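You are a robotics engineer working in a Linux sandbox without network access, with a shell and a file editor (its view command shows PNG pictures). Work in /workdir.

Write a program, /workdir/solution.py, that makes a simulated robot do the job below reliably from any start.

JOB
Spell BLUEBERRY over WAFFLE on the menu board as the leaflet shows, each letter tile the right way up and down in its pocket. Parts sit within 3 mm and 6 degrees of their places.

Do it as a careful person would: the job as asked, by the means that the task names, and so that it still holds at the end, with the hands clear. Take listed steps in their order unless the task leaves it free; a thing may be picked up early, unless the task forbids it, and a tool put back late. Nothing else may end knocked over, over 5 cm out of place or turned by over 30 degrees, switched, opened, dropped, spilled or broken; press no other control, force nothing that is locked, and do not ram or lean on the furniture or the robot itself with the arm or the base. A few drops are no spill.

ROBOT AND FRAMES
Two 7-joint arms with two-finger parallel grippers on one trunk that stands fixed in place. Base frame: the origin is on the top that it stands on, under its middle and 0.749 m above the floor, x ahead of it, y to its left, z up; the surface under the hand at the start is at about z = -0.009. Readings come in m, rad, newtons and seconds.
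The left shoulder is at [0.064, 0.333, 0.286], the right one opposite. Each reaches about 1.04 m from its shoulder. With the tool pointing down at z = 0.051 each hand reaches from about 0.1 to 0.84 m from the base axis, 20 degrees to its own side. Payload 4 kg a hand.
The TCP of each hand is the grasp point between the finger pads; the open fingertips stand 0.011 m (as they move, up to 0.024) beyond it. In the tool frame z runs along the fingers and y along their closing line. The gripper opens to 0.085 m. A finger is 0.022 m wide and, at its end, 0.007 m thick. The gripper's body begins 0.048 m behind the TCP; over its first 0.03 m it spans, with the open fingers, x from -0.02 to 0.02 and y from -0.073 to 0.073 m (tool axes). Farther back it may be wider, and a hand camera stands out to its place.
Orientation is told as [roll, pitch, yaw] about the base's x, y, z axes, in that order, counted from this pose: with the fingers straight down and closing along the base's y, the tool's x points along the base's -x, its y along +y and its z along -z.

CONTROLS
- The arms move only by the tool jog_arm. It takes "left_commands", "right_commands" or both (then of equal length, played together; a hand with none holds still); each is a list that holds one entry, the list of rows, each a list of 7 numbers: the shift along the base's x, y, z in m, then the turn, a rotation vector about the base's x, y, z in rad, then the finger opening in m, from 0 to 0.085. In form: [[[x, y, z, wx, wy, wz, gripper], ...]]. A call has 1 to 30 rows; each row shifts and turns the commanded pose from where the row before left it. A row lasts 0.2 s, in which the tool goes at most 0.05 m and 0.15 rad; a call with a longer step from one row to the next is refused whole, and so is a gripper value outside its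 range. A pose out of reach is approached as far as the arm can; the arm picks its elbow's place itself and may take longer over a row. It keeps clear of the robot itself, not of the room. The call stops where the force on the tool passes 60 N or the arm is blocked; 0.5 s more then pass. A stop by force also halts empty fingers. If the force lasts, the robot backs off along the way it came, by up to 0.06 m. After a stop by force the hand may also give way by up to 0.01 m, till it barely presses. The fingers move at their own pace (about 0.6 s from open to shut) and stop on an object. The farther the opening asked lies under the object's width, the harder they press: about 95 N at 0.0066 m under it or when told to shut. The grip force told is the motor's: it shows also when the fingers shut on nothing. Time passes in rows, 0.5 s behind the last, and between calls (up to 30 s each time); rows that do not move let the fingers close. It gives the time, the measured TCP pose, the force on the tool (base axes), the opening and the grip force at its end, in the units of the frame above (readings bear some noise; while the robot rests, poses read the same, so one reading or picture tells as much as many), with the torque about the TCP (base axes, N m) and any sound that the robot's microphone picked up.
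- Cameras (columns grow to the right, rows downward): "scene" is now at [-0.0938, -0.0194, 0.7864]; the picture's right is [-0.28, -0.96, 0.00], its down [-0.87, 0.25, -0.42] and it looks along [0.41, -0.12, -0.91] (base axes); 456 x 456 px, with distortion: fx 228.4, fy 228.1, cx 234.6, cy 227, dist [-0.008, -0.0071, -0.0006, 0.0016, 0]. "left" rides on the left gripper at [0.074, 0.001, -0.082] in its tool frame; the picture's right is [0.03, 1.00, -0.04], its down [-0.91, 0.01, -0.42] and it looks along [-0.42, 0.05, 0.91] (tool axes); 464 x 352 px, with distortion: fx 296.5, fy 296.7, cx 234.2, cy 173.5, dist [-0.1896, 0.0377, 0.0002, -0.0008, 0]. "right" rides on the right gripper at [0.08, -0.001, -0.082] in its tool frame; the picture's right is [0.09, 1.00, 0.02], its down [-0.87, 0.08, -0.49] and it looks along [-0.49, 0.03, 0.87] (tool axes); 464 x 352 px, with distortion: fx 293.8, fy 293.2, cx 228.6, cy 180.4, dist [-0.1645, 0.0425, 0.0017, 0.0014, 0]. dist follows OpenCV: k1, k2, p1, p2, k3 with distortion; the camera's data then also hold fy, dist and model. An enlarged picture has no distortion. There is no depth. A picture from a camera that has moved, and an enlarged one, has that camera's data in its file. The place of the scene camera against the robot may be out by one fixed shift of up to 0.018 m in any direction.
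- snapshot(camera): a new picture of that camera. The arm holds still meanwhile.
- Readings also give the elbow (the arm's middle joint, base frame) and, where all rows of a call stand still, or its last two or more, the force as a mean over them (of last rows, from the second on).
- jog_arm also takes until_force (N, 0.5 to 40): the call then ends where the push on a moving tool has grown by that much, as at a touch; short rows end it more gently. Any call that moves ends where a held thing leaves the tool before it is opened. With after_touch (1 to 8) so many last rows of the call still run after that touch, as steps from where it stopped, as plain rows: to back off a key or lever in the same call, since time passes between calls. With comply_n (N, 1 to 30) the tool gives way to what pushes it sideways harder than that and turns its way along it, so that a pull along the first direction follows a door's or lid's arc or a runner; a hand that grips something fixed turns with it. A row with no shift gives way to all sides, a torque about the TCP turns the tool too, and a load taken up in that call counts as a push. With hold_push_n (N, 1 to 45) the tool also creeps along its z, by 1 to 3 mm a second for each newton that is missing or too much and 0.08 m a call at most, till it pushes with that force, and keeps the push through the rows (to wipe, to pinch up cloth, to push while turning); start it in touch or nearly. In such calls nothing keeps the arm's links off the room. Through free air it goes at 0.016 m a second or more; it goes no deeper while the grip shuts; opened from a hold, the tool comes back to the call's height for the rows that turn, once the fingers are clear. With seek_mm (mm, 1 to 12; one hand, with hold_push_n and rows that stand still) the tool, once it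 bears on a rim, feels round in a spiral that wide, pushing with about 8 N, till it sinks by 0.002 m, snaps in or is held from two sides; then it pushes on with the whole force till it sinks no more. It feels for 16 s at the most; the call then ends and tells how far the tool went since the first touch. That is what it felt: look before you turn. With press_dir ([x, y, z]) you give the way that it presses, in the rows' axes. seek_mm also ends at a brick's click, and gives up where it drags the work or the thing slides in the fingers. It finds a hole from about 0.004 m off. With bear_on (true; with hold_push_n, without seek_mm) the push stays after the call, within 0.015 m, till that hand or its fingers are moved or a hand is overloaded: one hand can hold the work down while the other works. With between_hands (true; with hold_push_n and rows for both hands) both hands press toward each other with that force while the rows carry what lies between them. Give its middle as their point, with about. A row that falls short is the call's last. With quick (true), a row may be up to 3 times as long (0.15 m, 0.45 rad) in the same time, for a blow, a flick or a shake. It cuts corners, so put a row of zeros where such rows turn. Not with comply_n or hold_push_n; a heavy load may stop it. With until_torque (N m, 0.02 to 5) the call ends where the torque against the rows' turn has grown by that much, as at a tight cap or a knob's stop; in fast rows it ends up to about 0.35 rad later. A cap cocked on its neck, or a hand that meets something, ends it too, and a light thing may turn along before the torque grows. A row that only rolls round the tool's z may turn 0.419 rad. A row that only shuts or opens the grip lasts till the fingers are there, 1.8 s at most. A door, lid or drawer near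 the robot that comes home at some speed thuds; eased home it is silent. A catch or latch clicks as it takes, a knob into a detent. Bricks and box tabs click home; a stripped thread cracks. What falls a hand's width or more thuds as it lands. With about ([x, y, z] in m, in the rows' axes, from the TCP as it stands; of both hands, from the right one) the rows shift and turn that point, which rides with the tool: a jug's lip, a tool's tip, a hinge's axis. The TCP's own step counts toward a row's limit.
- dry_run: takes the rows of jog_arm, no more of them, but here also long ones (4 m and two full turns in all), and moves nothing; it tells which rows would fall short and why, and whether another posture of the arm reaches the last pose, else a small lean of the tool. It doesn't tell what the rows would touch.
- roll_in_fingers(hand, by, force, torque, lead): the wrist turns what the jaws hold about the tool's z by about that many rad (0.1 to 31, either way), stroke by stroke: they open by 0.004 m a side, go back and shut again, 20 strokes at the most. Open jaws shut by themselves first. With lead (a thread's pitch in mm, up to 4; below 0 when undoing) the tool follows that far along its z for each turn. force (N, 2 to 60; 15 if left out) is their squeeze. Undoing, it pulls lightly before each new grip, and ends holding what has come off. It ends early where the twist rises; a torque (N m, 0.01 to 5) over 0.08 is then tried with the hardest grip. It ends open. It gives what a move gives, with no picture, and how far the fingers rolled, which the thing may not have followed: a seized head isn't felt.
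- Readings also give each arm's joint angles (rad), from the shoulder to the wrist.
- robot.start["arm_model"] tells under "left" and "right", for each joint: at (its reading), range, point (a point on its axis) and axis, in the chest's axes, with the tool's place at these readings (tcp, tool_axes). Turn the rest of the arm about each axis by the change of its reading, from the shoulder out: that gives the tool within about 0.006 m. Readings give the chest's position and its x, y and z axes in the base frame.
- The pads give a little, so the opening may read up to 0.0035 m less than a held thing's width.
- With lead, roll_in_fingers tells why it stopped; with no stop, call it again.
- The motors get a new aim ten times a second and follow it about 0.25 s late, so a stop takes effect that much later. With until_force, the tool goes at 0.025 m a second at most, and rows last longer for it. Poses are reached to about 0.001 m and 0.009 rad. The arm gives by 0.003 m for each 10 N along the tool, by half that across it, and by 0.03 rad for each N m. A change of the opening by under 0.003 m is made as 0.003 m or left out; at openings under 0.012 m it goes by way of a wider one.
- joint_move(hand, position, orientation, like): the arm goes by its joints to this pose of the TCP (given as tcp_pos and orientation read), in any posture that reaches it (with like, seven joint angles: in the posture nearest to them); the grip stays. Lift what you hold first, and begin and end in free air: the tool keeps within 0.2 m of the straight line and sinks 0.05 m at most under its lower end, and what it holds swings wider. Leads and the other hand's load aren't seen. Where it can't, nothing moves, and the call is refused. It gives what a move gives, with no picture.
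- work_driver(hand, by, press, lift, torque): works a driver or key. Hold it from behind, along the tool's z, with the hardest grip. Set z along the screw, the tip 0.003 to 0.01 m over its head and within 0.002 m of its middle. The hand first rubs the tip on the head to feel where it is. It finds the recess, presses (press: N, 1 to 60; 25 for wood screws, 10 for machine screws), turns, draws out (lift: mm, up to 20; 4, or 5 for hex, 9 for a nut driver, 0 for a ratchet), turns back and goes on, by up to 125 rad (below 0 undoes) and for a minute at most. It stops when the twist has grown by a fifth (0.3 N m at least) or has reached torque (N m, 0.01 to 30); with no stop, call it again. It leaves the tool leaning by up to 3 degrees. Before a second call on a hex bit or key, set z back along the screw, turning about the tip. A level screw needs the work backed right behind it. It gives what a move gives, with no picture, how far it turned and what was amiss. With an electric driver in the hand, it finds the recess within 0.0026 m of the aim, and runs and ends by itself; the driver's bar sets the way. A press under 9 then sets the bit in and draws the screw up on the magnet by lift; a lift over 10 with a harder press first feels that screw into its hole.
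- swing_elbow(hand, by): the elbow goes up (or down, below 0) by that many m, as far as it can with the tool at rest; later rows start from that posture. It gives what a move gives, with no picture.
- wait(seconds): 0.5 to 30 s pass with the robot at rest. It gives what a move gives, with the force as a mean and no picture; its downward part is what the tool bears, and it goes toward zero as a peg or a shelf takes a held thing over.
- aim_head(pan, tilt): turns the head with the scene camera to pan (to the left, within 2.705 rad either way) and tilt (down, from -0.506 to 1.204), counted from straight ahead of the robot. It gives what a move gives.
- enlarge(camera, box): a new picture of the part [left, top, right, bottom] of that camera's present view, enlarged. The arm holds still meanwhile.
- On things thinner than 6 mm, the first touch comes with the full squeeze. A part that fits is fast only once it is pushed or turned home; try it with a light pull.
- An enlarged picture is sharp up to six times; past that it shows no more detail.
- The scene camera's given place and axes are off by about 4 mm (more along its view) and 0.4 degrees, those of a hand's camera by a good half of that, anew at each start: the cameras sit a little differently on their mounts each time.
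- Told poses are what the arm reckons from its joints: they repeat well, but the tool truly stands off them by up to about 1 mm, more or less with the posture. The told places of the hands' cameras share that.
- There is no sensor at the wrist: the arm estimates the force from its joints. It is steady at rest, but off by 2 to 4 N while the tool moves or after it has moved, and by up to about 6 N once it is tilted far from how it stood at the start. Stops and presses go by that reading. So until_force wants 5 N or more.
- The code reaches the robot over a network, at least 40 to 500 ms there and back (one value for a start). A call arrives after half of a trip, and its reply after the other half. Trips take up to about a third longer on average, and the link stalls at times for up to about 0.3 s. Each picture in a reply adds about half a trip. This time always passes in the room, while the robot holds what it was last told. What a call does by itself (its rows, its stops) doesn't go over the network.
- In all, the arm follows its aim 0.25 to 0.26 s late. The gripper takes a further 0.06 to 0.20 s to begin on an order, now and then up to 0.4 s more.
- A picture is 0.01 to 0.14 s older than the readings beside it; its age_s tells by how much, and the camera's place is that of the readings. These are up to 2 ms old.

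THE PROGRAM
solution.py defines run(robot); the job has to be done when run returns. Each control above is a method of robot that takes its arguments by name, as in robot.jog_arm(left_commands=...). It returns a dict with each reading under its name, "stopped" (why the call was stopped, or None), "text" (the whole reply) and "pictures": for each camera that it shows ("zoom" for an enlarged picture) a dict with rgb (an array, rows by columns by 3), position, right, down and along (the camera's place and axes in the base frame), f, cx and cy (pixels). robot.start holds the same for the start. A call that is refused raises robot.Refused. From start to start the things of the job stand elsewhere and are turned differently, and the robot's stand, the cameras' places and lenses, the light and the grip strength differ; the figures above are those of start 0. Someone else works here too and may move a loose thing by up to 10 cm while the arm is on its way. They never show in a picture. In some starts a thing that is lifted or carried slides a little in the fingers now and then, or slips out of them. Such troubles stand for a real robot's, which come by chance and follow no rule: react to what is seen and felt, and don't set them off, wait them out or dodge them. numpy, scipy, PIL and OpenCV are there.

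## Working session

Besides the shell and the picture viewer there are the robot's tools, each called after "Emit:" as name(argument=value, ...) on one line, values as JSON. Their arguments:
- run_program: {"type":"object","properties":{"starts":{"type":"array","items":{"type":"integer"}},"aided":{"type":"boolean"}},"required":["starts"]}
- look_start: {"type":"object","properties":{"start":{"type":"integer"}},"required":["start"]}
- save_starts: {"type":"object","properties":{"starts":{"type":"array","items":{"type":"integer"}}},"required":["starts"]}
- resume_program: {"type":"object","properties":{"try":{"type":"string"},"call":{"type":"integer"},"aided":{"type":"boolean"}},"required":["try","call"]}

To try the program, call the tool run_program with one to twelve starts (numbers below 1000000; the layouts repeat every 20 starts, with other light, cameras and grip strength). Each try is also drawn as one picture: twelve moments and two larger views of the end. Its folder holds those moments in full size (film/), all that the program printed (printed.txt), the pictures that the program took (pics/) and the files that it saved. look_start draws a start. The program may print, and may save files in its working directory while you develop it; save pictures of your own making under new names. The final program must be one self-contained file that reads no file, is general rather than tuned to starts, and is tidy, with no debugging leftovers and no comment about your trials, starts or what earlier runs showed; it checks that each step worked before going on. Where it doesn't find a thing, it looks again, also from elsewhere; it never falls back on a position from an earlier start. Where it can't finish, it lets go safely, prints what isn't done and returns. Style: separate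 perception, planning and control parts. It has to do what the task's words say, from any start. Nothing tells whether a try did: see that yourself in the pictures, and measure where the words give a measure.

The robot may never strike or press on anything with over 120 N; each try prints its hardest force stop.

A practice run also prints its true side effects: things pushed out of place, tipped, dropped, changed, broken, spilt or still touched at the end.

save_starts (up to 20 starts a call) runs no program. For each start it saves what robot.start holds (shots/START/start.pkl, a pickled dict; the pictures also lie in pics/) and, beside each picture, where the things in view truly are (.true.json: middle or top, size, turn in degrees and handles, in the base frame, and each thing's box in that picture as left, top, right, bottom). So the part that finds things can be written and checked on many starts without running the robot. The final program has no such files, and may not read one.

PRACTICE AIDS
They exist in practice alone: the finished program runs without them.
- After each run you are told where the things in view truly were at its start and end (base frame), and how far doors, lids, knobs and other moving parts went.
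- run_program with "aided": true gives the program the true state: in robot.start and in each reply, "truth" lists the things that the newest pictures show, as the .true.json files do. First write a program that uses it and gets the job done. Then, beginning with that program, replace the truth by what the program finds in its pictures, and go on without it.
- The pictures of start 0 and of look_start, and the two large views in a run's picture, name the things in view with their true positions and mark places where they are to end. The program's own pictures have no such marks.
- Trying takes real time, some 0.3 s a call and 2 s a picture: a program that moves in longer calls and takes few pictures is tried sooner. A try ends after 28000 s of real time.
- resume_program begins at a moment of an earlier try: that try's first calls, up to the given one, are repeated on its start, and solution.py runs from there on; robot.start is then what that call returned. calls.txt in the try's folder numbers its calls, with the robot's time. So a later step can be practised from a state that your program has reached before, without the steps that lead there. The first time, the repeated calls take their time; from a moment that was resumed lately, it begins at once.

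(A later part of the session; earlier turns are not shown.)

```bash
cd /workdir && cat src/34_world.py src/40_routes.py src/41_moves.py
```

```text
# =============================================================================
# Perception: the map
# =============================================================================

CLOSE = 0.8 * MM  # the pixel size up to which a picture tells how a tile sits


class World:
    """What is known about the table top."""

    def __init__(self):
        self.fixes = {camera: np.eye(4) for camera in ("scene",) + SIDES}
        self.table, self.scale = 0.0, 1.0
        self.doubt = 0.03  # how far off all places may be until the cameras are calibrated
        self.board = self.leaflet = None
        self.tiles = []
        self.sightings = []
        self.places = []  # where things of the job were seen: nothing tall stands among them
        self.bare = np.zeros(PLAN_GRID.shape[:2], bool)

    # ---- questions

    def pocket(self, number):
        """The pose of a tile that is down in this pocket."""
        return self.board.pose @ frame((POCKETS[number] + TILE[2] * UP) * self.scale)

    def seated(self, number):
        return next((tile for tile in self.tiles if tile.pocket == number), None)

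    def loose(self, letter):
        return [tile for tile in self.tiles if tile.letter == letter and tile.pocket is None]

    def missing(self):
        """The letters that are needed and not on the map."""
        return Counter(SPELLING) - Counter(tile.letter for tile in self.tiles)

    def tile_box(self, pose):
        return Box(pose @ frame(TILE_MIDDLE * self.scale), TILE * self.scale / 2)

    def board_box(self):
        return Box(at_height(self.board.pose, self.level(BOARD[2] / 2)), BOARD * self.scale / 2)

    def level(self, height):
        return self.table + height * self.scale

    def over_board(self, place):
        return (np.abs(apply(inverse(self.board.pose), place)) < BOARD * self.scale / 2)[:2].all()

    def behind_leaflet(self, view, place):
        return self.leaflet and self.leaflet.distance(np.linspace(view.eye, place, 200)).min() < 0

    # ---- board and leaflet

    def search_board(self, view):
        """Look for the board in the whole picture; true if it is there."""
        fit = find_board(view, self.level(SLATE_HEIGHT), self.scale)
        if fit and not self.board:
            self.scale *= (view.eye[2] - self.level(SLATE_HEIGHT)) / (view.eye[2] - fit.pose[2, 3])
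            self.board = Thing(fit.pose)
        if fit:
            self.move_board(self.lowered(view, fit.pose, SLATE_HEIGHT))
        return bool(fit)

    def track_board(self, view, held=()):
        """Bring the board's pose up to date; true if the picture bears it out."""
        covered = view.cover(map(self.tile_box, [tile.pose for tile in self.tiles] + list(held)))
        filled = [tile.pocket for tile in self.tiles if tile.pocket is not None]
        fit = fit_board(view, self.board.pose, self.scale, self.doubt > 0, filled, covered)
        note("board fit", fit.met.sum(), fit.met.mean())
        if fit.met.sum() < 50 or fit.met.mean() < 0.7 or tilt_of(fit.pose) > 0.05:
            return False
        met = fit.points[fit.met]
        if len(met) > 150:
            self.sightings.append(sighting(view, self.board, fit.pose, met[::25], self.scale))
        if view.camera in SIDES and (len(met) > 150 or held):
            middle = frame(met.mean(axis=0) * [1, 1, 0] * self.scale)
            self.move_board(self.lowered(view, fit.pose @ middle, SLATE_HEIGHT) @ inverse(middle))
        return True

    def move_board(self, pose):
        note("board", (pose[:3, 3] - self.board.pose[:3, 3]) / MM, np.degrees(yaw_of(pose)))
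        self.board.pose = pose
        self.places.extend(self.board_box().corners())
        for tile in self.tiles:
            if tile.pocket is not None:
                tile.pose = self.pocket(tile.pocket)

    def search_leaflet(self, view):
        points = find_leaflet(view, self.board.pose, self.table, self.scale)
        if points is not None:
            self.leaflet = Convex(ConvexHull(points).equations)
        return points is not None

    def shun_behind_board(self):
        """With no leaflet found, keep out of all the room where it could stand."""
        foot = at_height(self.board.pose, self.table) @ frame((0, BOARD[1] / 2 * self.scale, 0))
        self.leaflet = Convex(ConvexHull(apply(foot, LEAFLET * (0.52, 0.6, 0.45))).equations)

    # ---- tiles

    def lowered(self, view, pose, height):
        """The flat pose at this height over the table that lies on the same line of sight."""
        return flat(*view.on_level(view.project(pose[:3, 3]), self.level(height))[0], yaw_of(pose))

    def settled(self, view, reading):
        """A reading's pose, set onto the table or the slate if it lies there; None if no tile."""
        place = reading.pose[:3, 3]
        pixel = view.pixel_size(place)
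        leeway = 1.5 * MM + self.doubt + 20 * pixel * np.linalg.norm(place - view.eye)
        if self.behind_leaflet(view, place):
            return None
        for on_board in (False, True):
            pose = self.lowered(view, reading.pose, TILE[2] + on_board * SLATE_HEIGHT)
            if self.over_board(pose[:3, 3]) == on_board and abs(pose[2, 3] - place[2]) < leeway:
                lying = fit_tile(view, reading.letter, pose, self.scale, LYING)
                if lying.match > reading.match - 0.02:
                    return lying.pose
        if pixel < 2 * CLOSE and reading.match > 0.9 and 0.01 < place[2] - self.table < 0.07:
            return reading.pose
        return None

    def see_tiles(self, view):
        """Enter the tiles that the picture shows, and drop those that it should show and doesn't."""
        seen = []
        for reading in read_tiles(view, self.level(TILE[2] + SLATE_HEIGHT / 2), self.scale):
            pose = self.settled(view, reading)
            if pose is not None:
                seen.append(self.enter(view, reading.letter, pose))
        gone = [tile for tile in self.tiles if tile not in seen and (
            self.in_plain_view(view, tile.pose)
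            and fit_tile(view, tile.letter, tile.pose, self.scale, LYING).match < 0.8
            or any(near(tile.pose, other.pose, 0.015, 4) for other in seen))]
        note("tiles", "".join(tile.letter for tile in seen), "gone", "".join(tile.letter for tile in gone))
        self.tiles = [tile for tile in self.tiles if tile not in gone]
        return seen

    def enter(self, view, letter, pose):
        pixel = view.pixel_size(pose[:3, 3]) + (view.camera == "scene") * CLOSE
        tile = next((tile for tile in self.tiles if tile.letter == letter
                     and near(tile.pose, pose, max(0.018, self.doubt), 0.3)), None)
        if tile is None:
            tile = Thing(pose, letter)
            self.tiles.append(tile)
            self.places.append(pose[:3, 3])
            note("new tile", letter, pose[:3, 3], np.degrees(yaw_of(pose)), np.degrees(tilt_of(pose)))
        if pixel < max(tile.pixel, CLOSE) or not near(tile.pose, pose, 3 * MM + 3 * pixel, 0.15):
            tile.pose, tile.pixel = pose, pixel
            tile.pocket = next((number for number, wanted in enumerate(SPELLING) if wanted == letter
                                and near(pose, self.pocket(number), 1.5 * MM + pixel, 0.06)), None)
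        if abs(pose[2, 3] - self.level(TILE[2])) < 0.1 * MM:
            points = np.array([[-4, -4, 0], [4, 4, 0]]) * MM
            self.sightings.append(sighting(view, tile, pose, points, self.scale))
        return tile

    def in_plain_view(self, view, pose):
        place = pose[:3, 3]
        return (view.camera in SIDES and view.pixel_size(place) < 1.5 * CLOSE
                and unit(view.eye - place) @ pose[:3, 2] > 0.65
                and view.shows(apply(pose, FACE_GRID * self.scale), 8).all()
                and not self.behind_leaflet(view, place))

    def held_tile(self, view, letter, expected):
        """The pose of the tile between the fingers, or None."""
        starts = [shifted(expected, -slid * MM * UP) for slid in (0, 3, 6, 9)]
        starts += [reading.pose for reading in read_tiles(view, expected[2, 3], self.scale)
                   if reading.letter == letter]
        fits = [fit_tile(view, letter, start, self.scale, FREE) for start in starts]
        fits = [fit for fit in fits if fit.match > 0.8 and near(fit.pose, expected, 0.016, 0.8)]
        if not fits:
            return None
        best = max(fits, key=lambda fit: fit.match)
        note("held match", best.match, np.concatenate(step_between(expected, best.pose)) * 1e3)
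        if near(best.pose, expected, 1, 0.06):
            best = fit_tile(view, letter, frame(best.pose[:3, 3], expected[:3, :3]), self.scale, LEVEL)
        return best.pose

    # ---- table and cameras

    def see_table(self, view):
        """Note where the picture shows nothing but the even, coloured table top."""
        points = PLAN_GRID + self.table * UP
        plan = cv2.GaussianBlur(sample(view.rgb, view.project(points)), (0, 0), 0.7) + 5
        contrast = np.abs(plan - cv2.GaussianBlur(plan, (0, 0), 4)).max(axis=2) / plan.max(axis=2)
        bare = (contrast < 0.1) & (plan.min(axis=2) < 0.6 * plan.max(axis=2))
        self.bare = np.where(view.shows(points, 12), bare, self.bare)

    def calibrate(self):
        self.fixes, self.table, self.scale, poses = calibrate(self.sightings, self.table, self.scale)
        for thing, pose in poses.items():
            thing.pose = pose


# =============================================================================
# Planning: room and routes
# =============================================================================

HIGH = 0.37  # a TCP height at which the hand clears everything on the table


def to_polar(chain, tool):
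    """A tool pose as heading and radius of the wrist, height, lean (two numbers) and roll."""
    wrist = apply(tool, -UP * chain.hand_length) - chain.foot
    heading = np.arctan2(wrist[1], wrist[0])
    axes = turn(-UP * heading) @ tool[:3, :3] @ TOOL_DOWN
    lean = unit(np.cross(UP, axes[:, 2])) * tilt_of(axes)
    roll = wrap(yaw_of(turn(-lean) @ axes) - np.pi)
    return np.array([heading, np.hypot(*wrist[:2]), tool[2, 3], lean[0], lean[1], roll])


def from_polar(chain, polar):
    heading, radius, height, lean_x, lean_y, roll = polar
    axes = turn(UP * heading) @ turn((lean_x, lean_y, 0)) @ turn(UP * (roll + np.pi)) @ TOOL_DOWN
    wrist = chain.foot + radius * bearing(heading)
    return at_height(frame(wrist + axes[:, 2] * chain.hand_length, axes), height)


def row_count(a, b):
    shift, rotvec = step_between(a, b)
    return max(np.linalg.norm(shift) / 0.035, np.linalg.norm(rotvec) / 0.12)


def straight(a, b, step=np.inf):
    """The poses of the rows that lead straight from a to b."""
    shift, rotvec = step_between(a, b)
    count = int(max(row_count(a, b), np.linalg.norm(shift) / step)) + 1
    return [frame(a[:3, 3] + shift * share, turn(rotvec * share) @ a[:3, :3])
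            for share in np.arange(1, count + 1) / count]


def curved(chain, stops):
    """The poses of the rows that lead round the arm's foot through these polar stops."""
    poses = []
    for a, b in zip(stops, stops[1:]):
        probes = [from_polar(chain, polar) for polar in np.linspace(a, b, 5)]
        count = int(4 * max(map(row_count, probes, probes[1:])) + 0.999)
        poses += [from_polar(chain, polar) for polar in np.linspace(a, b, count + 1)[1:]]
    return poses


def detours(start, goal):
    """Polar stops from start to goal: the direct way first, then higher and wider ones."""
    for height, radius in itertools.product((0, 0.14, 0.22, HIGH), (None, 0.42, 0.33, 0.54)):
        vias = np.array([start, goal])
        vias[:, 2] = np.maximum(vias[:, 2], height)
        if radius:
            vias[:, 1], vias[:, 3:5] = radius, 0
        yield [start, *vias, goal]


def strain(chain, tool):
    """How awkward a tool pose is for the arm with its elbow up; infinite if out of reach."""
    line = apply(tool, -UP * chain.hand_length) - chain.points[1]
    span = np.linalg.norm(line)
    if not 0.265 < span < 0.715:
        return np.inf
    upper, lower = np.linalg.norm(np.diff(chain.points[[1, 3, 5]], axis=0), axis=1)
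    drop = np.arccos((lower ** 2 + span ** 2 - upper ** 2) / (2 * lower * span))
    forearm = turn(unit(np.cross(UP, line)) * drop) @ line / span
    hinge = np.cross(forearm, tool[:3, 2])
    bend = np.arccos(forearm @ tool[:3, 2])
    twist = abs(np.arctan2(hinge @ tool[:3, 0], -hinge @ tool[:3, 1]))
    backward = -unit(hinge) @ unit(np.cross(UP, line))
    if bend > 1.95 or twist > 3.08:
        return np.inf
    excess = np.array([(0.32 - span) / 0.04, (span - 0.66) / 0.04, (0.4 - bend) / 0.2,
                       (twist - 2.6) / 0.3, (backward + 0.2) / 0.5])
    return np.sum(np.maximum(excess, 0) ** 2)


class Unseen(namedtuple("Unseen", "area table")):
    """Where tall things may stand: outside the area of the job, the farther the higher."""

    def distance(self, points):
        height = points[..., 2] - self.table
        outside = (points[..., :2] @ self.area[:, :2].T + self.area[:, 2]).max(axis=-1)
        return np.maximum(0.08 + 0.7 * height - outside, height - 0.29)


class Room:
    """The free room of one arm, as the map shows it, with one tile left out."""

    def __init__(self, world, chains, side, without=None):
        self.chain = chains[side]
        self.world = world
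        area = ConvexHull(np.array(world.places)[:, :2]).equations if world.places else [[0, 0, 9]]
        self.tall = [(solid, 4 * MM) for chain in chains.values() for solid in chain.stand]
        self.tall += [(solid, 4 * MM) for solid in HEAD_POST]
        self.tall.append((Unseen(np.array(area), world.table), 0))
        if world.leaflet:
            self.tall.append((world.leaflet, 10 * MM + world.doubt))
        self.low = [world.tile_box(tile.pose) for tile in world.tiles if tile is not without]
        self.low.append(Convex(np.array([[0, 0, 1, -world.table]])))
        if world.board:
            self.low.append(world.board_box())

    def holds(self, balls, margin):
        solids = self.tall + [(solid, margin + self.world.doubt) for solid in self.low]
        return all((solid.distance(balls[:, :3]) - balls[:, 3]).min() > gap for solid, gap in solids)

    def holds_hand(self, tools, opening, margin, load=None):
        """Is the hand clear at all these poses? `load` is the pose of a tile in the tool frame."""
        balls = np.r_[hand_balls(opening), WRIST_BALLS]
        if load is not None:
            balls = np.r_[balls, np.c_[self.world.tile_box(load).corners(), np.zeros(8)]]
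        return self.holds(np.concatenate([placed(tool, balls) for tool in tools]), margin)

    def follow(self, posture, tools):
        """The posture in which the arm ends these poses; None if it can't keep to them."""
        others = [solid for solid, _ in self.tall
                  if not any(solid is own for own in self.chain.stand)]
        slack = min(0.08, self.chain.slack(posture.angles) - 0.02)
        for tool in tools:
            before, posture = posture, self.chain.reach(posture, tool)
            links = self.chain.link_balls(posture)[21:]
            if (not near(posture.tool, tool, 1 * MM, 0.01) or self.chain.slack(posture.angles) < slack
                    or np.abs(posture.angles - before.angles).max() > 0.4
                    or any((solid.distance(links[:, :3]) < links[:, 3]).any() for solid in others)):
                return None
        return posture

    def routes(self, posture, start, goal, opening, load=None, then=()):
        """Clear ways from start to goal after which the arm can also go through the poses `then`.

        Gives the poses of the rows up to the goal, and the posture at the very end.
        """
        if strain(self.chain, goal) == np.inf or not self.holds_hand([goal], opening, 5 * MM, load):
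            return
        first, last = to_polar(self.chain, start), to_polar(self.chain, goal)
        rolled = -posture.angles[6] * np.sign(posture.jacobian[3:, 6] @ posture.tool[:3, 2])
        first[5] = rolled + wrap(first[5] - rolled)
        rolls = [last[5]] + [last[5] - 2 * np.pi * np.sign(last[5])] * int(abs(last[5]) > 1.8)
        for ways in zip(*(detours(first, np.r_[last[:5], roll]) for roll in rolls)):
            for stops in ways:
                tools = curved(self.chain, stops) or [goal]
                if self.holds_hand(tools, opening, 5 * MM, load):
                    end = self.follow(posture, tools + list(then))
                    if end:
                        yield tools, end


# =============================================================================
# Planning: grips, moves and viewpoints
# =============================================================================

GRIP_DEPTH = 9.5 * MM  # of the fingers' lowest corner under the top of the tile
LEANS = np.radians([0, 12, 24, 35, -12, -24])  # about the closing line; positive lifts the camera

Grip = namedtuple("Grip", "quarter lean tool width")  # `tool` is a pose in the tile's frame
Move = namedtuple("Move", "cost tile side grip source target onward")


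def grips(scale, quarters=range(4)):
    """Grips from above. Even quarters close along the letter's height, as the pockets need."""
    for quarter, lean in itertools.product(quarters, LEANS):
        width = TILE[1 - quarter % 2] * scale
        axes = turn((0, lean, 0)) @ TOOL_DOWN
        corner = PAD[0] / 2 * np.sin(lean)
        tip = np.array([-corner, 0, abs(corner) - GRIP_DEPTH * scale])
        tool = flat(0, 0, 0, quarter * np.pi / 2) @ frame(tip - axes[:, 2] * fingertip(width), axes)
        yield Grip(quarter, lean, tool, width)


def cheapest(moves):
    return sorted((move for move in moves if move.cost < np.inf), key=lambda move: move.cost)


class Planner:
    """Chooses what to do next from the map and the arms' postures."""

    def __init__(self, world, chains):
        self.world, self.chains = world, chains
        self.setbacks = Counter()

    def room(self, side, without=None):
        return Room(self.world, self.chains, side, without)

    # ---- grips

    def hover(self, pose, tool):
        """The tool's pose when it has lifted the tile at `pose` over all other tiles."""
        carried = self.world.level(SLATE_HEIGHT + 2 * TILE[2]) + 12 * MM
        return shifted(tool, UP * max(carried - pose[2, 3], 0.03))

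    def opening(self, room, pose, tool, width):
        """The widest opening with which the hand gets down to a tile at `pose`, or None."""
        way = straight(self.hover(pose, tool), tool, 0.02)
        return next((width + 2 * gap * MM for gap in (5, 3.5, 2)
                     if room.holds_hand(way, width + 2 * gap * MM, 1.5 * MM)), None)

    def reach_cost(self, side, pose, grip):
        tool = pose @ grip.tool
        lean = 1.5 * grip.lean if grip.lean > 0 else -4 * grip.lean
        return lean + max(strain(self.chains[side], at) for at in (tool, self.hover(pose, tool)))

    def grip_costs(self, tile, pose, choice):
        """(cost, side, grip) for each of these grips that can be had on the tile at this pose."""
        for side in SIDES:
            room = self.room(side, tile)
            for grip in choice:
                cost = self.reach_cost(side, pose, grip)
                opening = cost < np.inf and self.opening(room, pose, pose @ grip.tool, grip.width)
                if opening:
                    cost += 2 - (opening - grip.width) / (5 * MM)
                    yield cost + sum(map(self.setbacks.__getitem__, self.kinds(tile, side, grip))), side, grip

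    @staticmethod
    def kinds(tile, side, grip):
        return [(tile.letter, side, grip.quarter, grip.lean)[:length] for length in (2, 3, 4)]

    def avoid(self, move):
        """Make moves like one that went wrong less attractive."""
        for kind in self.kinds(move.tile, move.side, move.grip):
            self.setbacks[kind] += 0.2

    # ---- moves

    def free_spots(self, tile, toward):
        """Poses on bare table, between a tile and where it is to go."""
        world = self.world
        room = cv2.distanceTransform(world.bare.astype(np.uint8), cv2.DIST_L2, 5) * PLAN_STEP
        spots = PLAN_GRID[::5, ::5][room[::5, ::5] > 0.04] + world.level(TILE[2]) * UP
        others = [world.tile_box(other.pose) for other in world.tiles if other is not tile]
        for solid in others + [world.board_box()]:
            spots = spots[solid.distance(spots) > 0.045]
        kept = []
        for spot in sorted(spots, key=lambda s: np.linalg.norm(2 * s - tile.pose[:3, 3] - toward)):
            if len(kept) < 16 and all(np.linalg.norm(spot - other) > 0.09 for other in kept):
                kept.append(spot)
        return [flat(*spot, yaw) for spot in kept for yaw in np.arange(8) * np.pi / 4]

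    def relay_moves(self, tile, picks, seatings, pocket):
        """Moves to a free spot from which the tile goes on to its pocket with a new grip or arm."""
        for spot in self.free_spots(tile, pocket[:3, 3]):
            detour = sum(np.linalg.norm(spot[:3, 3] - end[:3, 3]) for end in (tile.pose, pocket))
            for onward in cheapest(Move(cost + self.reach_cost(side, spot, grip), tile, side, grip,
                                        spot, pocket, None) for cost, side, grip in seatings)[:1]:
                for cost, side, grip in picks:
                    cost += self.reach_cost(side, spot, grip) + onward.cost + detour + 1.5
                    yield Move(cost, tile, side, grip, tile.pose, spot, onward)

    def moves(self, tiles, number, direct=True):
        """Moves that bring one of these tiles into this pocket or nearer to it, best first."""
        scale, pocket = self.world.scale, self.world.pocket(number)
        lengthwise = [grip for grip in grips(scale, (0, 2)) if grip.lean >= 0]
        moves, relays = [], []
        for tile in tiles:
            picks = list(self.grip_costs(tile, tile.pose, list(grips(scale))))
            seatings = list(self.grip_costs(tile, pocket, lengthwise))
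            moves += [Move(pick + seating, tile, side, grip, tile.pose, pocket, None)
                      for pick, side, grip in picks for seating, same_side, same_grip in seatings
                      if direct and side == same_side and grip[:2] == same_grip[:2]]
            relays.append(self.relay_moves(tile, picks, seatings, pocket))
        yield from cheapest(move for move in moves if move.cost < 2.5)
        yield from cheapest(itertools.chain((move for move in moves if move.cost >= 2.5), *relays))

    def works(self, move, postures):
        """Can the arms go through the whole move, and what follows it, from these postures?"""
        room, posture = self.room(move.side, move.tile), postures[move.side]
        for pose, load in ((move.source, None), (move.target, inverse(move.grip.tool))):
            tool = pose @ move.grip.tool
            hover = self.hover(pose, tool)
            opening = self.opening(room, pose, tool, move.grip.width)
            dip = straight(hover, tool) + straight(tool, hover)
            route = opening and next(room.routes(posture, posture.tool, hover, opening, load, dip), None)
            if not route:
                return False
            posture = route[1]
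        return not move.onward or self.works(move.onward, {**postures, move.side: posture})

    def next_move(self, tiles, number, postures, direct=True):
        tried = Counter()
        for move in self.moves(tiles, number, direct):
            kind = (move.tile, move.side, *move.grip[:2])
            tried[kind] += 1
            if tried[kind] <= 4 and self.works(move, postures):
                return move
        return None

    # ---- viewpoints

    def parking(self, side):
        chain = self.chains[side]
        return from_polar(chain, (np.sign(chain.foot[1]) * np.pi / 2, 0.45, HIGH, 0, 0, 0))

    @staticmethod
    def viewpoint(aim, facing, lean, distance):
        """The tool pose whose camera looks at `aim`, with the camera's side turned to `facing`."""
        axes = turn(UP * (facing + np.pi)) @ turn((0, lean, 0)) @ TOOL_DOWN
        return frame(aim - axes @ (CAMERA_PLACE + distance * CAMERA_AXIS), axes)

    def overviews(self, aim, distance, active):
        """(side, tool pose) for looking down on a place, the easiest first."""
        views = [(strain(self.chains[side], tool) + 0.5 * (side != active) - lean, side, tool)
                 for side in SIDES for facing in np.arange(8) * np.pi / 4 for lean in (0.45, 0.2)
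                 for tool in [self.viewpoint(aim, facing, lean, distance)]]
        return [view[1:] for view in sorted(views, key=lambda view: view[0]) if view[0] < np.inf]

    def calibration_views(self, side):
        """For each of several turns and leans of the hand: its viewpoints on tiles, best first."""
        chain = self.chains[side]
        aims = np.array([thing.pose[:3, 3] for thing in self.world.tiles + [self.world.board]])
        company = np.exp(-(np.linalg.norm(aims - aims[:, None], axis=2) / 0.14) ** 2).sum(axis=1)
        for roll, lean, distance in ([(roll, 0, 0.32) for roll in (-2.3, -0.8, 0.8, 2.3)]
                                     + [(roll, 0.4, 0.23) for roll in (2.3, 0.8, -0.8, -2.3)]):
            tools = [self.viewpoint(aim, np.arctan2(*(aim - chain.foot)[1::-1]) + roll, lean, distance)
                     for aim in aims]
            costs = [strain(chain, tool) + ((np.linalg.norm(aim - chain.foot) - 0.42) / 0.15) ** 2
                     for aim, tool in zip(aims, tools)]
            yield [(side, tools[k]) for k in np.argsort(costs - company)]


def densest(cells):
    """The place of the plan round which most of these cells lie."""
    density = cv2.GaussianBlur(cells.astype(np.float32), (0, 0), 0.08 / PLAN_STEP) * cells
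    return PLAN_GRID.reshape(-1, 3)[np.argmax(density > 0.93 * density.max())]
```

```bash
cd /workdir && cat src/50_arms.py src/51_job.py dev/spy.py dev/io_.py dev/t5.py dev/why.py dev/sub.py dev/show.py
```

```text
# =============================================================================
# Control: arms and cameras
# =============================================================================

class Setback(Exception):
    """A step did not work. The job looks again and goes on from what it sees."""


class Link:
    """The robot and its latest readings."""

    def __init__(self, robot):
        self.robot = robot
        self.readings = dict(robot.start)

    def call(self, name, **arguments):
        try:
            reply = getattr(self.robot, name)(**arguments)
        except self.robot.Refused as refusal:
            raise Setback(f"{name} was refused: {refusal}") from refusal
        self.readings.update(reply)
        return reply


class Arm:
    """One arm with its gripper."""

    def __init__(self, link, side):
        self.link, self.side = link, side
        chest = frame(link.readings["chest position"], np.transpose(link.readings["chest axes"]))
        self.chain = Chain(link.readings["arm_model"][side], chest)
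        self.opening = FULL_OPENING
        self.aim = self.tool  # rows count from the commanded pose, which is only estimated
        self.calls_since_stop = 0

    def reading(self, name):
        return self.link.readings[f"{self.side}_{name}"]

    @property
    def tool(self):
        axes = Rotation.from_euler("xyz", self.reading("orientation")).as_matrix()
        return frame(self.reading("tcp_pos"), axes @ TOOL_DOWN)

    @property
    def posture(self):
        return self.chain.posture(np.array(self.reading("joint angles")))

    def balls(self, with_wrist):
        hand = hand_balls(self.reading("grip_width"))
        hand = np.r_[hand, WRIST_BALLS] if with_wrist else hand
        return np.r_[placed(self.tool, hand), self.chain.link_balls(self.posture)]

    def holds_something(self):
        return self.reading("grip_width") > self.opening + 3 * MM and self.reading("finger_force") > 5

    def commands(self, tools):
        rows = [np.r_[np.concatenate(step_between(a, b)), self.opening].tolist()
                for a, b in zip([self.aim] + tools, tools)]
        return {f"{self.side}_commands": [rows]}

    def can_follow(self, tools):
        """Ask the robot, which knows its own body best."""
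        thinned = tools[::-1][::len(tools) // 30 + 1][::-1]
        return "fall short" not in self.link.call("dry_run", **self.commands(thinned))["text"]

    def jog(self, tools, **options):
        """Go through the poses, one a row; false if the arm was stopped or fell short."""
        for first in range(0, len(tools), 30):
            part = tools[first:first + 30]
            stopped = self.link.call("jog_arm", **self.commands(part), **options)["stopped"]
            note("off", np.concatenate(step_between(part[-1], self.tool)) * 1e3)
            if stopped or not near(part[-1], self.tool, 0.008, 0.05):
                self.aim, self.calls_since_stop = self.tool, 0
                return False
            self.aim = part[-1]
        if not options:
            self.calls_since_stop += 1
            shift, rotvec = np.array(step_between(self.aim, self.tool)) / min(self.calls_since_stop, 3)
            self.aim = frame(self.aim[:3, 3] + shift, turn(rotvec) @ self.aim[:3, :3])
        return True

    def follow(self, tools):
        if not self.jog(tools + tools[-1:]):
            raise Setback(f"the {self.side} arm did not get through its move")

    def go(self, tool):
        self.follow(straight(self.aim, tool, 0.015))

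    def feel(self, tool, force):
        """Go slowly to a pose; false if the hand met something on the way."""
        return self.jog(straight(self.aim, tool, 2.5 * MM), until_force=force)

    def set_fingers(self, opening):
        self.opening = opening
        self.link.call("jog_arm", **self.commands([self.aim] * 3))

    def raise_elbow(self):
        """Bring the elbow back up once it has wandered far to one side."""
        shoulder, elbow, wrist = self.posture.joints[[1, 3, 5]]
        if abs((elbow - shoulder) @ unit(np.cross(UP, wrist - shoulder))) > 0.12:
            self.link.call("swing_elbow", hand=self.side, by=0.3)
            self.aim, self.calls_since_stop = self.tool, 0


class Cameras:
    """Takes pictures and turns them into views."""

    def __init__(self, link, arms, world):
        self.link, self.arms, self.world = link, arms, world

    def view(self, camera, picture):
        balls = np.concatenate([arm.balls(side != camera) for side, arm in self.arms.items()])
        return View(camera, picture, self.world.fixes[camera], np.r_[balls, HEAD_POST_BALLS])

    def snapshot(self, camera):
        return self.view(camera, self.link.call("snapshot", camera=camera)["pictures"][camera])

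    def zoom(self, scene, place, radius):
        """The part of the scene camera's view round a place, enlarged."""
        half = min(radius / scene.pixel_size(place), scene.size.min() / 2 - 1)
        middle = np.clip(scene.project(place), half, scene.size - 1 - half)
        box = np.r_[middle - half, middle + half].astype(int).tolist()
        return self.view("scene", self.link.call("enlarge", camera="scene", box=box)["pictures"]["zoom"])


# =============================================================================
# Control: the job
# =============================================================================

class Job:
    """Finds the things, then fills the pockets in order, checking each step."""

    def __init__(self, robot):
        link = Link(robot)
        self.arms = {side: Arm(link, side) for side in SIDES}
        self.world = World()
        self.cameras = Cameras(link, self.arms, self.world)
        self.planner = Planner(self.world, {side: arm.chain for side, arm in self.arms.items()})
        self.active = None  # the side of the one arm that is not parked

    # ---- getting about

    def postures(self):
        return {side: arm.posture for side, arm in self.arms.items()}

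    def travel(self, side, goal, load=None, then=()):
        """Take a hand to a pose by a clear route; false if there is none."""
        arm = self.arms[side]
        routes = self.planner.room(side).routes(arm.posture, arm.aim, goal, arm.opening, load, then)
        for tools, _ in itertools.islice(routes, 4):
            if self.active != side:
                self.park()
                self.active = side
            if arm.can_follow(tools + list(then)):
                arm.follow(tools)
                return True
        return False

    def rise(self, arm):
        """Go up from wherever the hand is, drawing in as far as the arm's reach asks for."""
        start = to_polar(arm.chain, arm.aim)
        top = np.r_[start[0], np.clip(start[1], 0.3, 0.55), max(start[2], HIGH), start[3:]]
        arm.follow(curved(arm.chain, [start, top]))

    def park(self):
        if self.active:
            side, parking = self.active, self.planner.parking(self.active)
            if not self.travel(side, parking):
                self.rise(self.arms[side])
                self.arms[side].raise_elbow()
                if not self.travel(side, parking):
                    raise Setback(f"the {side} arm finds no way to its parking place")
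            self.arms[side].raise_elbow()
            self.active = None

    # ---- looking

    def views(self, viewpoints):
        """Pictures from those viewpoints that a hand can get to, one by one as asked for."""
        for side, tool in viewpoints:
            self.arms[side].opening = FULL_OPENING
            if self.travel(side, tool):
                yield self.cameras.snapshot(side)

    def overviews(self, place, distance, count=1):
        return itertools.islice(self.views(self.planner.overviews(place, distance, self.active)), count)

    def observe(self, view):
        self.world.track_board(view)
        return self.world.see_tiles(view)

    def sweep(self, area, by_hand):
        """Pictures that cover these cells of the plan, from the head or by hand."""
        points = PLAN_GRID + self.world.table * UP
        if not by_hand:
            scene = self.cameras.snapshot("scene")
            area = area & scene.shows(points, 8)
        while area.sum() * PLAN_STEP ** 2 > 0.01:
            place = densest(area) + self.world.table * UP
            area = area & (np.linalg.norm(points - place, axis=-1) > 0.1)
            for view in self.overviews(place, 0.52) if by_hand else [self.cameras.zoom(scene, place, 0.27)]:
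                area = area & ~view.shows(points, 20)
                yield view

    def locate_board(self):
        scene = self.cameras.snapshot("scene")
        level = self.world.level(SLATE_HEIGHT)
        likely = [pose[:3, 3] for pose, _ in board_guesses(scene, level)[:1]]
        likely.append(scene.on_level(scene.centre, level)[0])
        everywhere = np.ones(PLAN_GRID.shape[:2], bool)
        views = itertools.chain((self.cameras.zoom(scene, place, 0.3) for place in likely),
                                self.sweep(everywhere, False), self.sweep(everywhere, True))
        if not any(map(self.world.search_board, views)):
            raise Setback("the menu board was not found")

    def locate_leaflet(self):
        place = apply(self.world.board.pose, (0, BOARD[1] / 2, 0))
        views = itertools.chain([self.cameras.zoom(self.cameras.snapshot("scene"), place, 0.36)],
                                self.overviews(place, 0.55, 4))
        if not any(map(self.world.search_leaflet, views)) and not self.world.leaflet:
            self.world.shun_behind_board()

    def locate_tiles(self, reach):
        """Look over the table round the board: from the head, then by hand while letters are missing."""
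        area = (np.abs(apply(inverse(self.world.board.pose), PLAN_GRID)) < (reach, reach - 0.22, 1)).all(axis=-1)
        for view in self.sweep(area, False):
            self.observe(view)
            self.world.see_table(view)
        views = self.sweep(area, True)
        while self.world.missing() and (view := next(views, None)):
            self.observe(view)

    def calibrate(self):
        for side in SIDES:
            for viewpoints in self.planner.calibration_views(side):
                for view in itertools.islice(self.views(viewpoints), 1):
                    self.observe(view)
            self.world.calibrate()
        self.world.doubt = 0

    def survey(self):
        for arm in self.arms.values():
            self.rise(arm)
        for self.active in SIDES:
            self.park()
        self.locate_board()
        self.locate_leaflet()
        self.park()
        self.locate_tiles(0.58)
        self.calibrate()
        self.park()
        self.locate_leaflet()

    # ---- moving one tile

    def pick(self, move):
        """Grip and lift the move's tile; false if a close look shows that it lies otherwise."""
        world, planner, arm = self.world, self.planner, self.arms[move.side]
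        tile, grip = move.tile, move.grip
        hover = planner.hover(tile.pose, tile.pose @ grip.tool)
        arm.opening = grip.width + 10 * MM
        if not self.travel(move.side, hover, then=straight(hover, tile.pose @ grip.tool)):
            raise Setback(f"no way leads to the {tile.letter}")
        seen = self.observe(self.cameras.snapshot(move.side))
        if tile not in world.tiles or tile.pocket is not None or not near(tile.pose, move.source, 0.006, 0.1):
            return False
        tool = tile.pose @ grip.tool
        opening = planner.opening(planner.room(move.side, tile), tile.pose, tool, grip.width)
        if tile not in seen or not opening:
            raise Setback(f"the {tile.letter} can't be taken from this side")
        arm.opening = opening
        arm.go(shifted(tool, 20 * MM * UP))
        if not arm.feel(tool, 8) and not near(arm.tool, tool, 2.5 * MM, 0.05):
            raise Setback(f"the fingers met something beside the {tile.letter}")
        arm.set_fingers(grip.width - 10 * MM)
        if not arm.holds_something() or abs(arm.reading("grip_width") - grip.width) > 4 * MM:
            arm.set_fingers(opening)
            raise Setback(f"the fingers did not close on the {tile.letter}")
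        world.tiles.remove(tile)
        arm.go(planner.hover(tile.pose, tool))
        return True

    def aim_held(self, move, number, load):
        """Look at the tile in the hand and the board: its pose in the tool frame, and its target."""
        arm = self.arms[move.side]
        view = self.cameras.snapshot(move.side)
        pose = self.world.held_tile(view, move.tile.letter, arm.tool @ load)
        if pose is None or not arm.holds_something():
            raise Setback(f"the {move.tile.letter} does not show between the fingers")
        note("slid", np.concatenate(step_between(load, inverse(arm.tool) @ pose)) * 1e3)
        if move.onward:
            return inverse(arm.tool) @ pose, move.target
        if not self.world.track_board(view, [pose]):
            raise Setback("the board does not show where it was")
        return inverse(arm.tool) @ pose, self.world.pocket(number)

    def place(self, move, number):
        """Carry the held tile to the move's target, set it down there and let go."""
        arm, load, target = self.arms[move.side], inverse(move.grip.tool), move.target
        hover = self.planner.hover(target, target @ move.grip.tool)
        if not self.travel(move.side, hover, load, straight(hover, target @ move.grip.tool)):
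            raise Setback(f"no way leads to the place of the {move.tile.letter}")
        for _ in range(3):
            load, target = self.aim_held(move, number, load)
            tool = target @ inverse(load)
            arm.go(shifted(tool, 11 * MM * UP))
            arm.feel(shifted(tool, -1.5 * MM * UP), 12)
            note("seat", np.concatenate(step_between(tool, arm.tool)) * 1e3)
            if arm.tool[2, 3] - tool[2, 3] < 2.5 * MM:
                arm.set_fingers(move.grip.width + 8 * MM)
                arm.go(self.planner.hover(target, tool))
                return
            arm.go(self.planner.hover(target, tool))
        raise Setback(f"the {move.tile.letter} does not go down")

    def put_back(self, move):
        """After a setback: set a tile that is still held down where it was, and draw back."""
        arm = self.arms[move.side]
        tool = move.source @ move.grip.tool
        hover = self.planner.hover(move.source, tool)
        if arm.aim[2, 3] < hover[2, 3]:
            arm.go(at_height(arm.aim, hover[2, 3]))
        if arm.holds_something():
            self.travel(move.side, hover, inverse(move.grip.tool))
            arm.feel(at_height(arm.aim, tool[2, 3] - 2 * MM), 8)
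            arm.set_fingers(move.grip.width + 8 * MM)
            arm.go(at_height(arm.aim, hover[2, 3]))

    def carry_out(self, move, number):
        note("MOVE", number, move.tile.letter, move.side, move.grip[:2], move.cost, move.source[:3, 3], move.onward and move.target[:3, 3])
        try:
            if not self.pick(move):
                return
            self.place(move, number)
        except Setback as setback:
            print(f"Trying again: {setback}.")
            self.planner.avoid(move)
            self.put_back(move)
        self.observe(self.cameras.snapshot(move.side))
        self.arms[move.side].raise_elbow()

    # ---- the words

    def open_pockets(self):
        return [number for number in range(len(SPELLING)) if not self.world.seated(number)]

    def fill(self, number):
        """Do the next thing that this pocket needs."""
        world, letter = self.world, SPELLING[number]
        if world.missing():
            if self.active:
                place = at_height(self.arms[self.active].tool, world.table)[:3, 3]
                for view in self.overviews(place, 0.3):
                    self.observe(view)
            if world.missing():
                self.park()
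                self.locate_tiles(0.7)
        if not world.seated(number):
            move = self.planner.next_move(world.loose(letter), number, self.postures())
            if not move:
                raise Setback(f"no {letter} can be had")
            self.carry_out(move, number)

    def check(self):
        """Read the whole board once more."""
        for view in self.overviews(self.world.board.pose[:3, 3], 0.33):
            self.observe(view)

    def spell(self):
        tries = Counter()
        while self.open_pockets():
            number = self.open_pockets()[0]
            tries[number] += 1
            if tries[number] > 8:
                raise Setback(f"the {SPELLING[number]} can't be brought into its pocket")
            self.fill(number)
            if not self.open_pockets():
                self.check()


def run(robot):
    job = Job(robot)
    try:
        job.survey()
        job.spell()
    except Setback as setback:
        print(f"Stopped: {setback}.")
    job.park()
    print("Open pockets:", job.open_pockets())


# ---- development wrapper (not part of the final program)
import pickle as _pk, time as _tm, sys as _sys, traceback as _tb
class _Spy:
    def __init__(s,robot):
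        s._r=robot; s.start=robot.start; s.Refused=robot.Refused; s._log=open('log.txt','w'); s._f=open('calls.pkl','wb'); s._n=0
        s._dump('start',{},robot.start)
    def _dump(s,name,k,r):
        r=dict(r); r['pictures']={c:{**p,'rgb':cv2.imencode('.png',p['rgb'])[1]} for c,p in r.get('pictures',{}).items()}
        _pk.dump((s._n,name,k,r),s._f); s._f.flush()
    def write(s,t): s._log.write(t); s._log.flush()
    def flush(s): pass
    def __getattr__(s,name):
        def call(**k):
            s._n+=1
            try: r=getattr(s._r,name)(**k)
            except Exception as e:
                s.write('  #%d %s REFUSED %s\n'%(s._n,name,e)); raise
            s._dump(name,k,r)
            ex=[l[:170] for l in r['text'].split('\n') if not l.startswith(('time:','left_','right_','chest','head','truth','taken','every row')) and 'joints allow' not in l and 'times; it has' not in l]
            hs=[h for h in('left','right') if h+'_commands' in k or k.get('hand')==h]
            o=' '.join('%s n%d %s %s q%s F%s w%s/%s'%(h[0],len(k.get(h+'_commands',[[]])[0]),r[h+'_tcp_pos'],r[h+'_orientation'],np.round(r[h+'_joint angles'],1).tolist(),r[h+'_ft_force'],r[h+'_grip_width'],r[h+'_finger_force']) for h in hs if h+'_tcp_pos' in r).replace(', ',',')
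            s.write('  #%d %s t%s %s %s %s\n'%(s._n,name,r.get('time',''),{a:b for a,b in k.items() if 'commands' not in a} or '',o,ex or ''))
            return r
        return call
_run=run
def note(*a):
    _SPY.write('. '+' '.join(str(np.round(x,4).tolist()) if isinstance(x,(np.ndarray,float)) else str(x) for x in a)+'\n')
_print=print
def print(*a):
    note('PRINT',*a); _print(*a)
def run(robot):
    global _SPY
    _SPY=_Spy(robot); t=_tm.process_time()
    try: _run(_SPY)
    except Exception:
        _SPY.write(_tb.format_exc()); raise
    note('cpu',_tm.process_time()-t)
_view=Cameras.view
def _spy_view(self,camera,picture):
    w=self.world
    with open('world.pkl','ab') as f: _pk.dump((_SPY._n,dict(fixes=w.fixes,table=w.table,scale=w.scale,doubt=w.doubt,board=w.board and w.board.pose,leaflet=w.leaflet and w.leaflet.planes,tiles=[(t.letter,t.pose,t.pocket,t.pixel) for t in w.tiles],places=np.array(w.places,np.float32),bare=np.packbits(w.bare))),f)
    return _view(self,camera,picture)
Cameras.view=_spy_view
def note(*a):
    _SPY.write('. '+' '.join(str([float('%.3g'%v) if abs(v)<.99 and x.size!=6 else round(float(v),1) for v in x.ravel()]) if isinstance(x,np.ndarray) else '%.3g'%x if isinstance(x,float) else str(x) for x in a).replace(', ',' ')+'\n')
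import pickle,cv2,numpy as np,glob,types
np.set_printoptions(suppress=True,linewidth=200,precision=4)
def calls(d):
    f=open(d+'/calls.pkl','rb'); out=[]
    while True:
        try: c=pickle.load(f)
        except (EOFError,pickle.UnpicklingError): return out
        for p in c[3]['pictures'].values(): p['rgb']=cv2.imdecode(p['rgb'],1)
        out.append(c)
def lib():
    m=types.ModuleType('sol')
    for f in sorted(glob.glob('/workdir/src/*.py')): exec(compile(open(f).read(),f,'exec'),m.__dict__)
    m.note=lambda *a:None
    return m
def views(S,d):
    """(call number, View) for all pictures of a run, with the robot masked"""
    C=calls(d); st=C[0][3]; ch={h:S.Chain(st['arm_model'][h],S.frame(st['chest position'],np.array(st['chest axes']).T)) for h in S.SIDES}; last=st; out=[]
    for n,name,k,r in C:
        if 'left_tcp_pos' in r: last=r
        for c,p in r['pictures'].items():
            c=k.get('camera',c); B=[]
            for h in S.SIDES:
                T=S.frame(last[h+'_tcp_pos'],S.Rotation.from_euler('xyz',last[h+'_orientation']).as_matrix()@S.TOOL_DOWN)
                B+=[S.placed(T,S.hand_balls(last[h+'_grip_width'])),ch[h].link_balls(ch[h].posture(np.array(last[h+'_joint angles'])))]
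                if h!=c: B.append(S.placed(T,S.WRIST_BALLS))
            v=S.View(c,p,np.eye(4),np.concatenate(B)); v.n=n; v.r=last; out.append(v)
    return C,out
def worlds(S,d):
    f=open(d+'/world.pkl','rb'); out={}
    while True:
        try: n,x=pickle.load(f)
        except EOFError: return out
        w=S.World(); w.fixes,w.table,w.scale,w.doubt=x['fixes'],x['table'],x['scale'],x['doubt']; w.places=list(x['places'])
        w.bare=np.unpackbits(x['bare'])[:w.bare.size].reshape(w.bare.shape)>0
        if x['board'] is not None: w.board=S.Thing(x['board'])
        if x['leaflet'] is not None: w.leaflet=S.Convex(x['leaflet'])
        for l,p,k,px in x['tiles']: t=S.Thing(p,l); t.pocket=k; t.pixel=px; w.tiles.append(t)
        out[n]=w
def load(S,name):
    d=glob.glob('/workdir/runs/'+name)[0]; C,V=views(S,d); W=worlds(S,d); V={v.n:v for v in V if v.n in W}
    for n,v in V.items(): v.pose=v.told@W[n].fixes[v.camera]
    return C,V,W
from io_ import *
from truths import truth
import sys,time
S=lib(); globals().update({k:v for k,v in S.__dict__.items() if not k.startswith('__')})
def setup(i):
    T=truth(i); st=pickle.load(open('/workdir/shots/%d/start.pkl'%i,'rb'))
    ch={h:Chain(st['arm_model'][h],frame(st['chest position'])) for h in SIDES}
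    w=World(); w.doubt=0; b=[t for t in T if t['name']=='menu board'][0]; w.scale=b['size'][0]/.38; w.table=b['foot_top_z'][0]
    w.board=Thing(flat(*b['centre'][:2],w.level(.016),np.radians(b['yaw']))); w.move_board(w.board.pose)
    for t in T:
        if 'tile' in t['name']: w.tiles.append(Thing(flat(*t['centre'][:2],w.level(.018),np.radians(t['yaw'])),t['name'][7].upper())); w.places.append(t['centre'])
    l=[t for t in T if t['name']=='leaflet' and abs(t['centre'][1]-b['centre'][1])<.2]
    L=flat(*l[0]['centre'][:2],w.table,np.radians(l[0]['yaw']))@frame((0,-.095,0)) if l else at_height(w.board.pose,w.table)@frame((0,.15,0))
    w.leaflet=Convex(ConvexHull(apply(L,LEAFLET*(l[0]['size'][0] if l else .4))).equations)
    loc=apply(inverse(w.board.pose),PLAN_GRID); w.bare=(abs(loc[...,0])<.5)&(PLAN_GRID[...,0]>-.1)&(w.leaflet.distance(PLAN_GRID)>.01)&(loc[...,1]<.3)
    for c in [*HEAD_POST,*ch['left'].stand,*ch['right'].stand]: w.bare&=c.distance(PLAN_GRID)>0
    for t in w.tiles: w.bare&=w.tile_box(t.pose).distance(PLAN_GRID+[0,0,w.table])>0.005
    P=Planner(w,ch); post={}
    for h in SIDES:
        p=ch[h].posture(np.array(st[h+'_joint angles'])); s=to_polar(ch[h],p.tool)
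        for t in curved(ch[h],[s,np.r_[s[0],np.clip(s[1],.3,.55),HIGH,s[3:]]]): p=ch[h].reach(p,t)
        post[h]=next(P.room(h).routes(p,p.tool,P.parking(h),.085))[1]
    return w,ch,P,post
def side(p): s,e,w=p.joints[[1,3,5]]; return (e-s)@unit(np.cross(UP,w-s))
if __name__=='__main__':
  for i in map(int,sys.argv[1:]):
    w,ch,P,post=setup(i); out=[]; act=None; t0=time.time(); mx=0
    for n,l in enumerate(SPELLING):
        if not w.loose(l): out.append('(%s)'%l); t=Thing(w.pocket(n),l); t.pocket=n; w.tiles.append(t); continue
        for k in range(4):
            m=P.next_move(w.loose(l),n,post)
            if not m: out.append('%s:NONE%s'%(l,[t.pose[:2,3].round(2).tolist() for t in w.loose(l)])); break
            h=m.side
            if act and act!=h: post[act]=next(P.room(act).routes(post[act],post[act].tool,P.parking(act),.05))[1]
            act=h
            for pose,load in((m.source,None),(m.target,inverse(m.grip.tool))):
                post[h]=next(P.room(h,m.tile).routes(post[h],post[h].tool,P.hover(pose,pose@m.grip.tool),m.grip.width+.004,load))[1]; mx=max(mx,abs(side(post[h])))
            m.tile.pose=m.target
            out.append('%s%s%s%s%s'%(l,h[0],'%+d'%round(np.degrees(m.grip.lean)) if m.grip.lean else '','~' if m.onward else '','[%.1f]'%m.cost if m.cost>2 else ''))
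            if not m.onward: m.tile.pocket=n; break
    print(i,'%.0fs'%(time.time()-t0),'el%.2f'%mx,' '.join(out),flush=True)
def why(S,P,tile,pose,quarters=range(4)):
    import numpy as np
    w=P.world
    for h in S.SIDES:
        room=P.room(h,tile); names=['Lplate','Lconn','Lcol','Lsh','Rplate','Rconn','Rcol','Rsh','foot','pole','unseen','leaflet']
        for g in S.grips(w.scale,quarters):
            tool=pose@g.tool; c=P.reach_cost(h,pose,g); ch=P.chains[h]
            span=np.linalg.norm(S.apply(tool,-S.UP*ch.hand_length)-ch.points[1])
            if not .24<span<.735: continue
            B=np.r_[S.hand_balls(g.width+.004),S.WRIST_BALLS]; way=S.straight(P.hover(pose,tool),tool,.02); b=np.concatenate([S.placed(t,B) for t in way]); o=[]
            for j,(s,m) in enumerate(room.tall+[(s,.0015) for s in room.low]):
                d=s.distance(b[:,:3])-b[:,3]
                if d.min()<m: o.append('%s %.0f@%s'%(names[j] if j<len(room.tall) else 'low',d.min()*1e3,(B[d.argmin()%len(B),:3]*1e3).round().astype(int)))
            print(' ',h[0],g.quarter,round(np.degrees(g.lean)),'span %.3f cost %.1f'%(span,c),*o)
def sub(f,a,b):
    f='/workdir/src/'+f; s=open(f).read(); assert a in s,(f,a); open(f,'w').write(s.replace(a,b))
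def cut(f,a,b,new):
    f='/workdir/src/'+f; s=open(f).read(); i=s.index(a); j=s.index(b,i) if b else len(s); open(f,'w').write(s[:i]+new+s[j:])
import sys,os; sys.path.insert(0,'/workdir/dev')
from io_ import *
from sheet import sheet
if os.path.exists('/workdir/my/a.png'): os.remove('/workdir/my/a.png')
ims=[];L=[]
for a in sys.argv[3:]:
    if not a.isdigit(): C={c[0]:c for c in calls(glob.glob('/workdir/runs/'+a+'*')[0] if not os.path.isdir('/workdir/runs/'+a) else '/workdir/runs/'+a)}; continue
    ims.append(list(C[int(a)][3]['pictures'].values())[0]['rgb']); L.append(a)
sheet(ims,'/workdir/my/a.png',int(sys.argv[1]),float(sys.argv[2]),L)
```

View /workdir/start0/pics/000_scene.png

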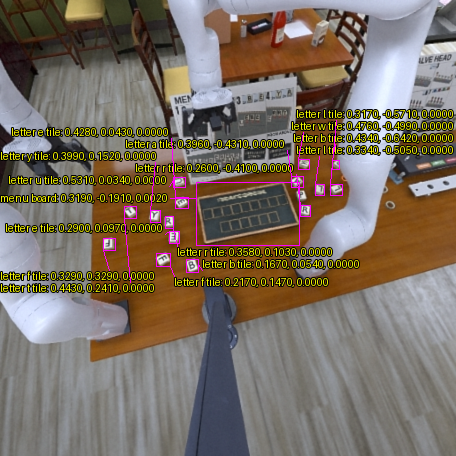

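```bash
cd /workdir && cat dev/truths.py && ls runs/010_start11 && ls shots
```

```text
import json,glob,numpy as np
def truth(i):
    T={}
    for d in glob.glob('/workdir/shots/*'):
        if int(d.split('/')[-1])%20==i%20:
            for f in glob.glob(d+'/pics/*.true.json'):
                J=json.load(open(f))
                for t in (J if isinstance(J,list) else J['things']):
                    if 'centre' in t: T[(t['name'],tuple(np.round(t['centre'][:2],2)))]=t
    out=[]
    for t in T.values():
        if not any(u['name']==t['name'] and np.linalg.norm(np.subtract(u['centre'],t['centre']))<.01 for u in out): out.append(t)
    return out
calls.pkl
calls.txt
film
film.png
log.txt
pics
printed.txt
solution.py
0
1
10
11
12
13
14
15
16
17
18
19
2
20
21
22
24
3
34
35
4
42
44
5
6
62
64
7
8
9
```

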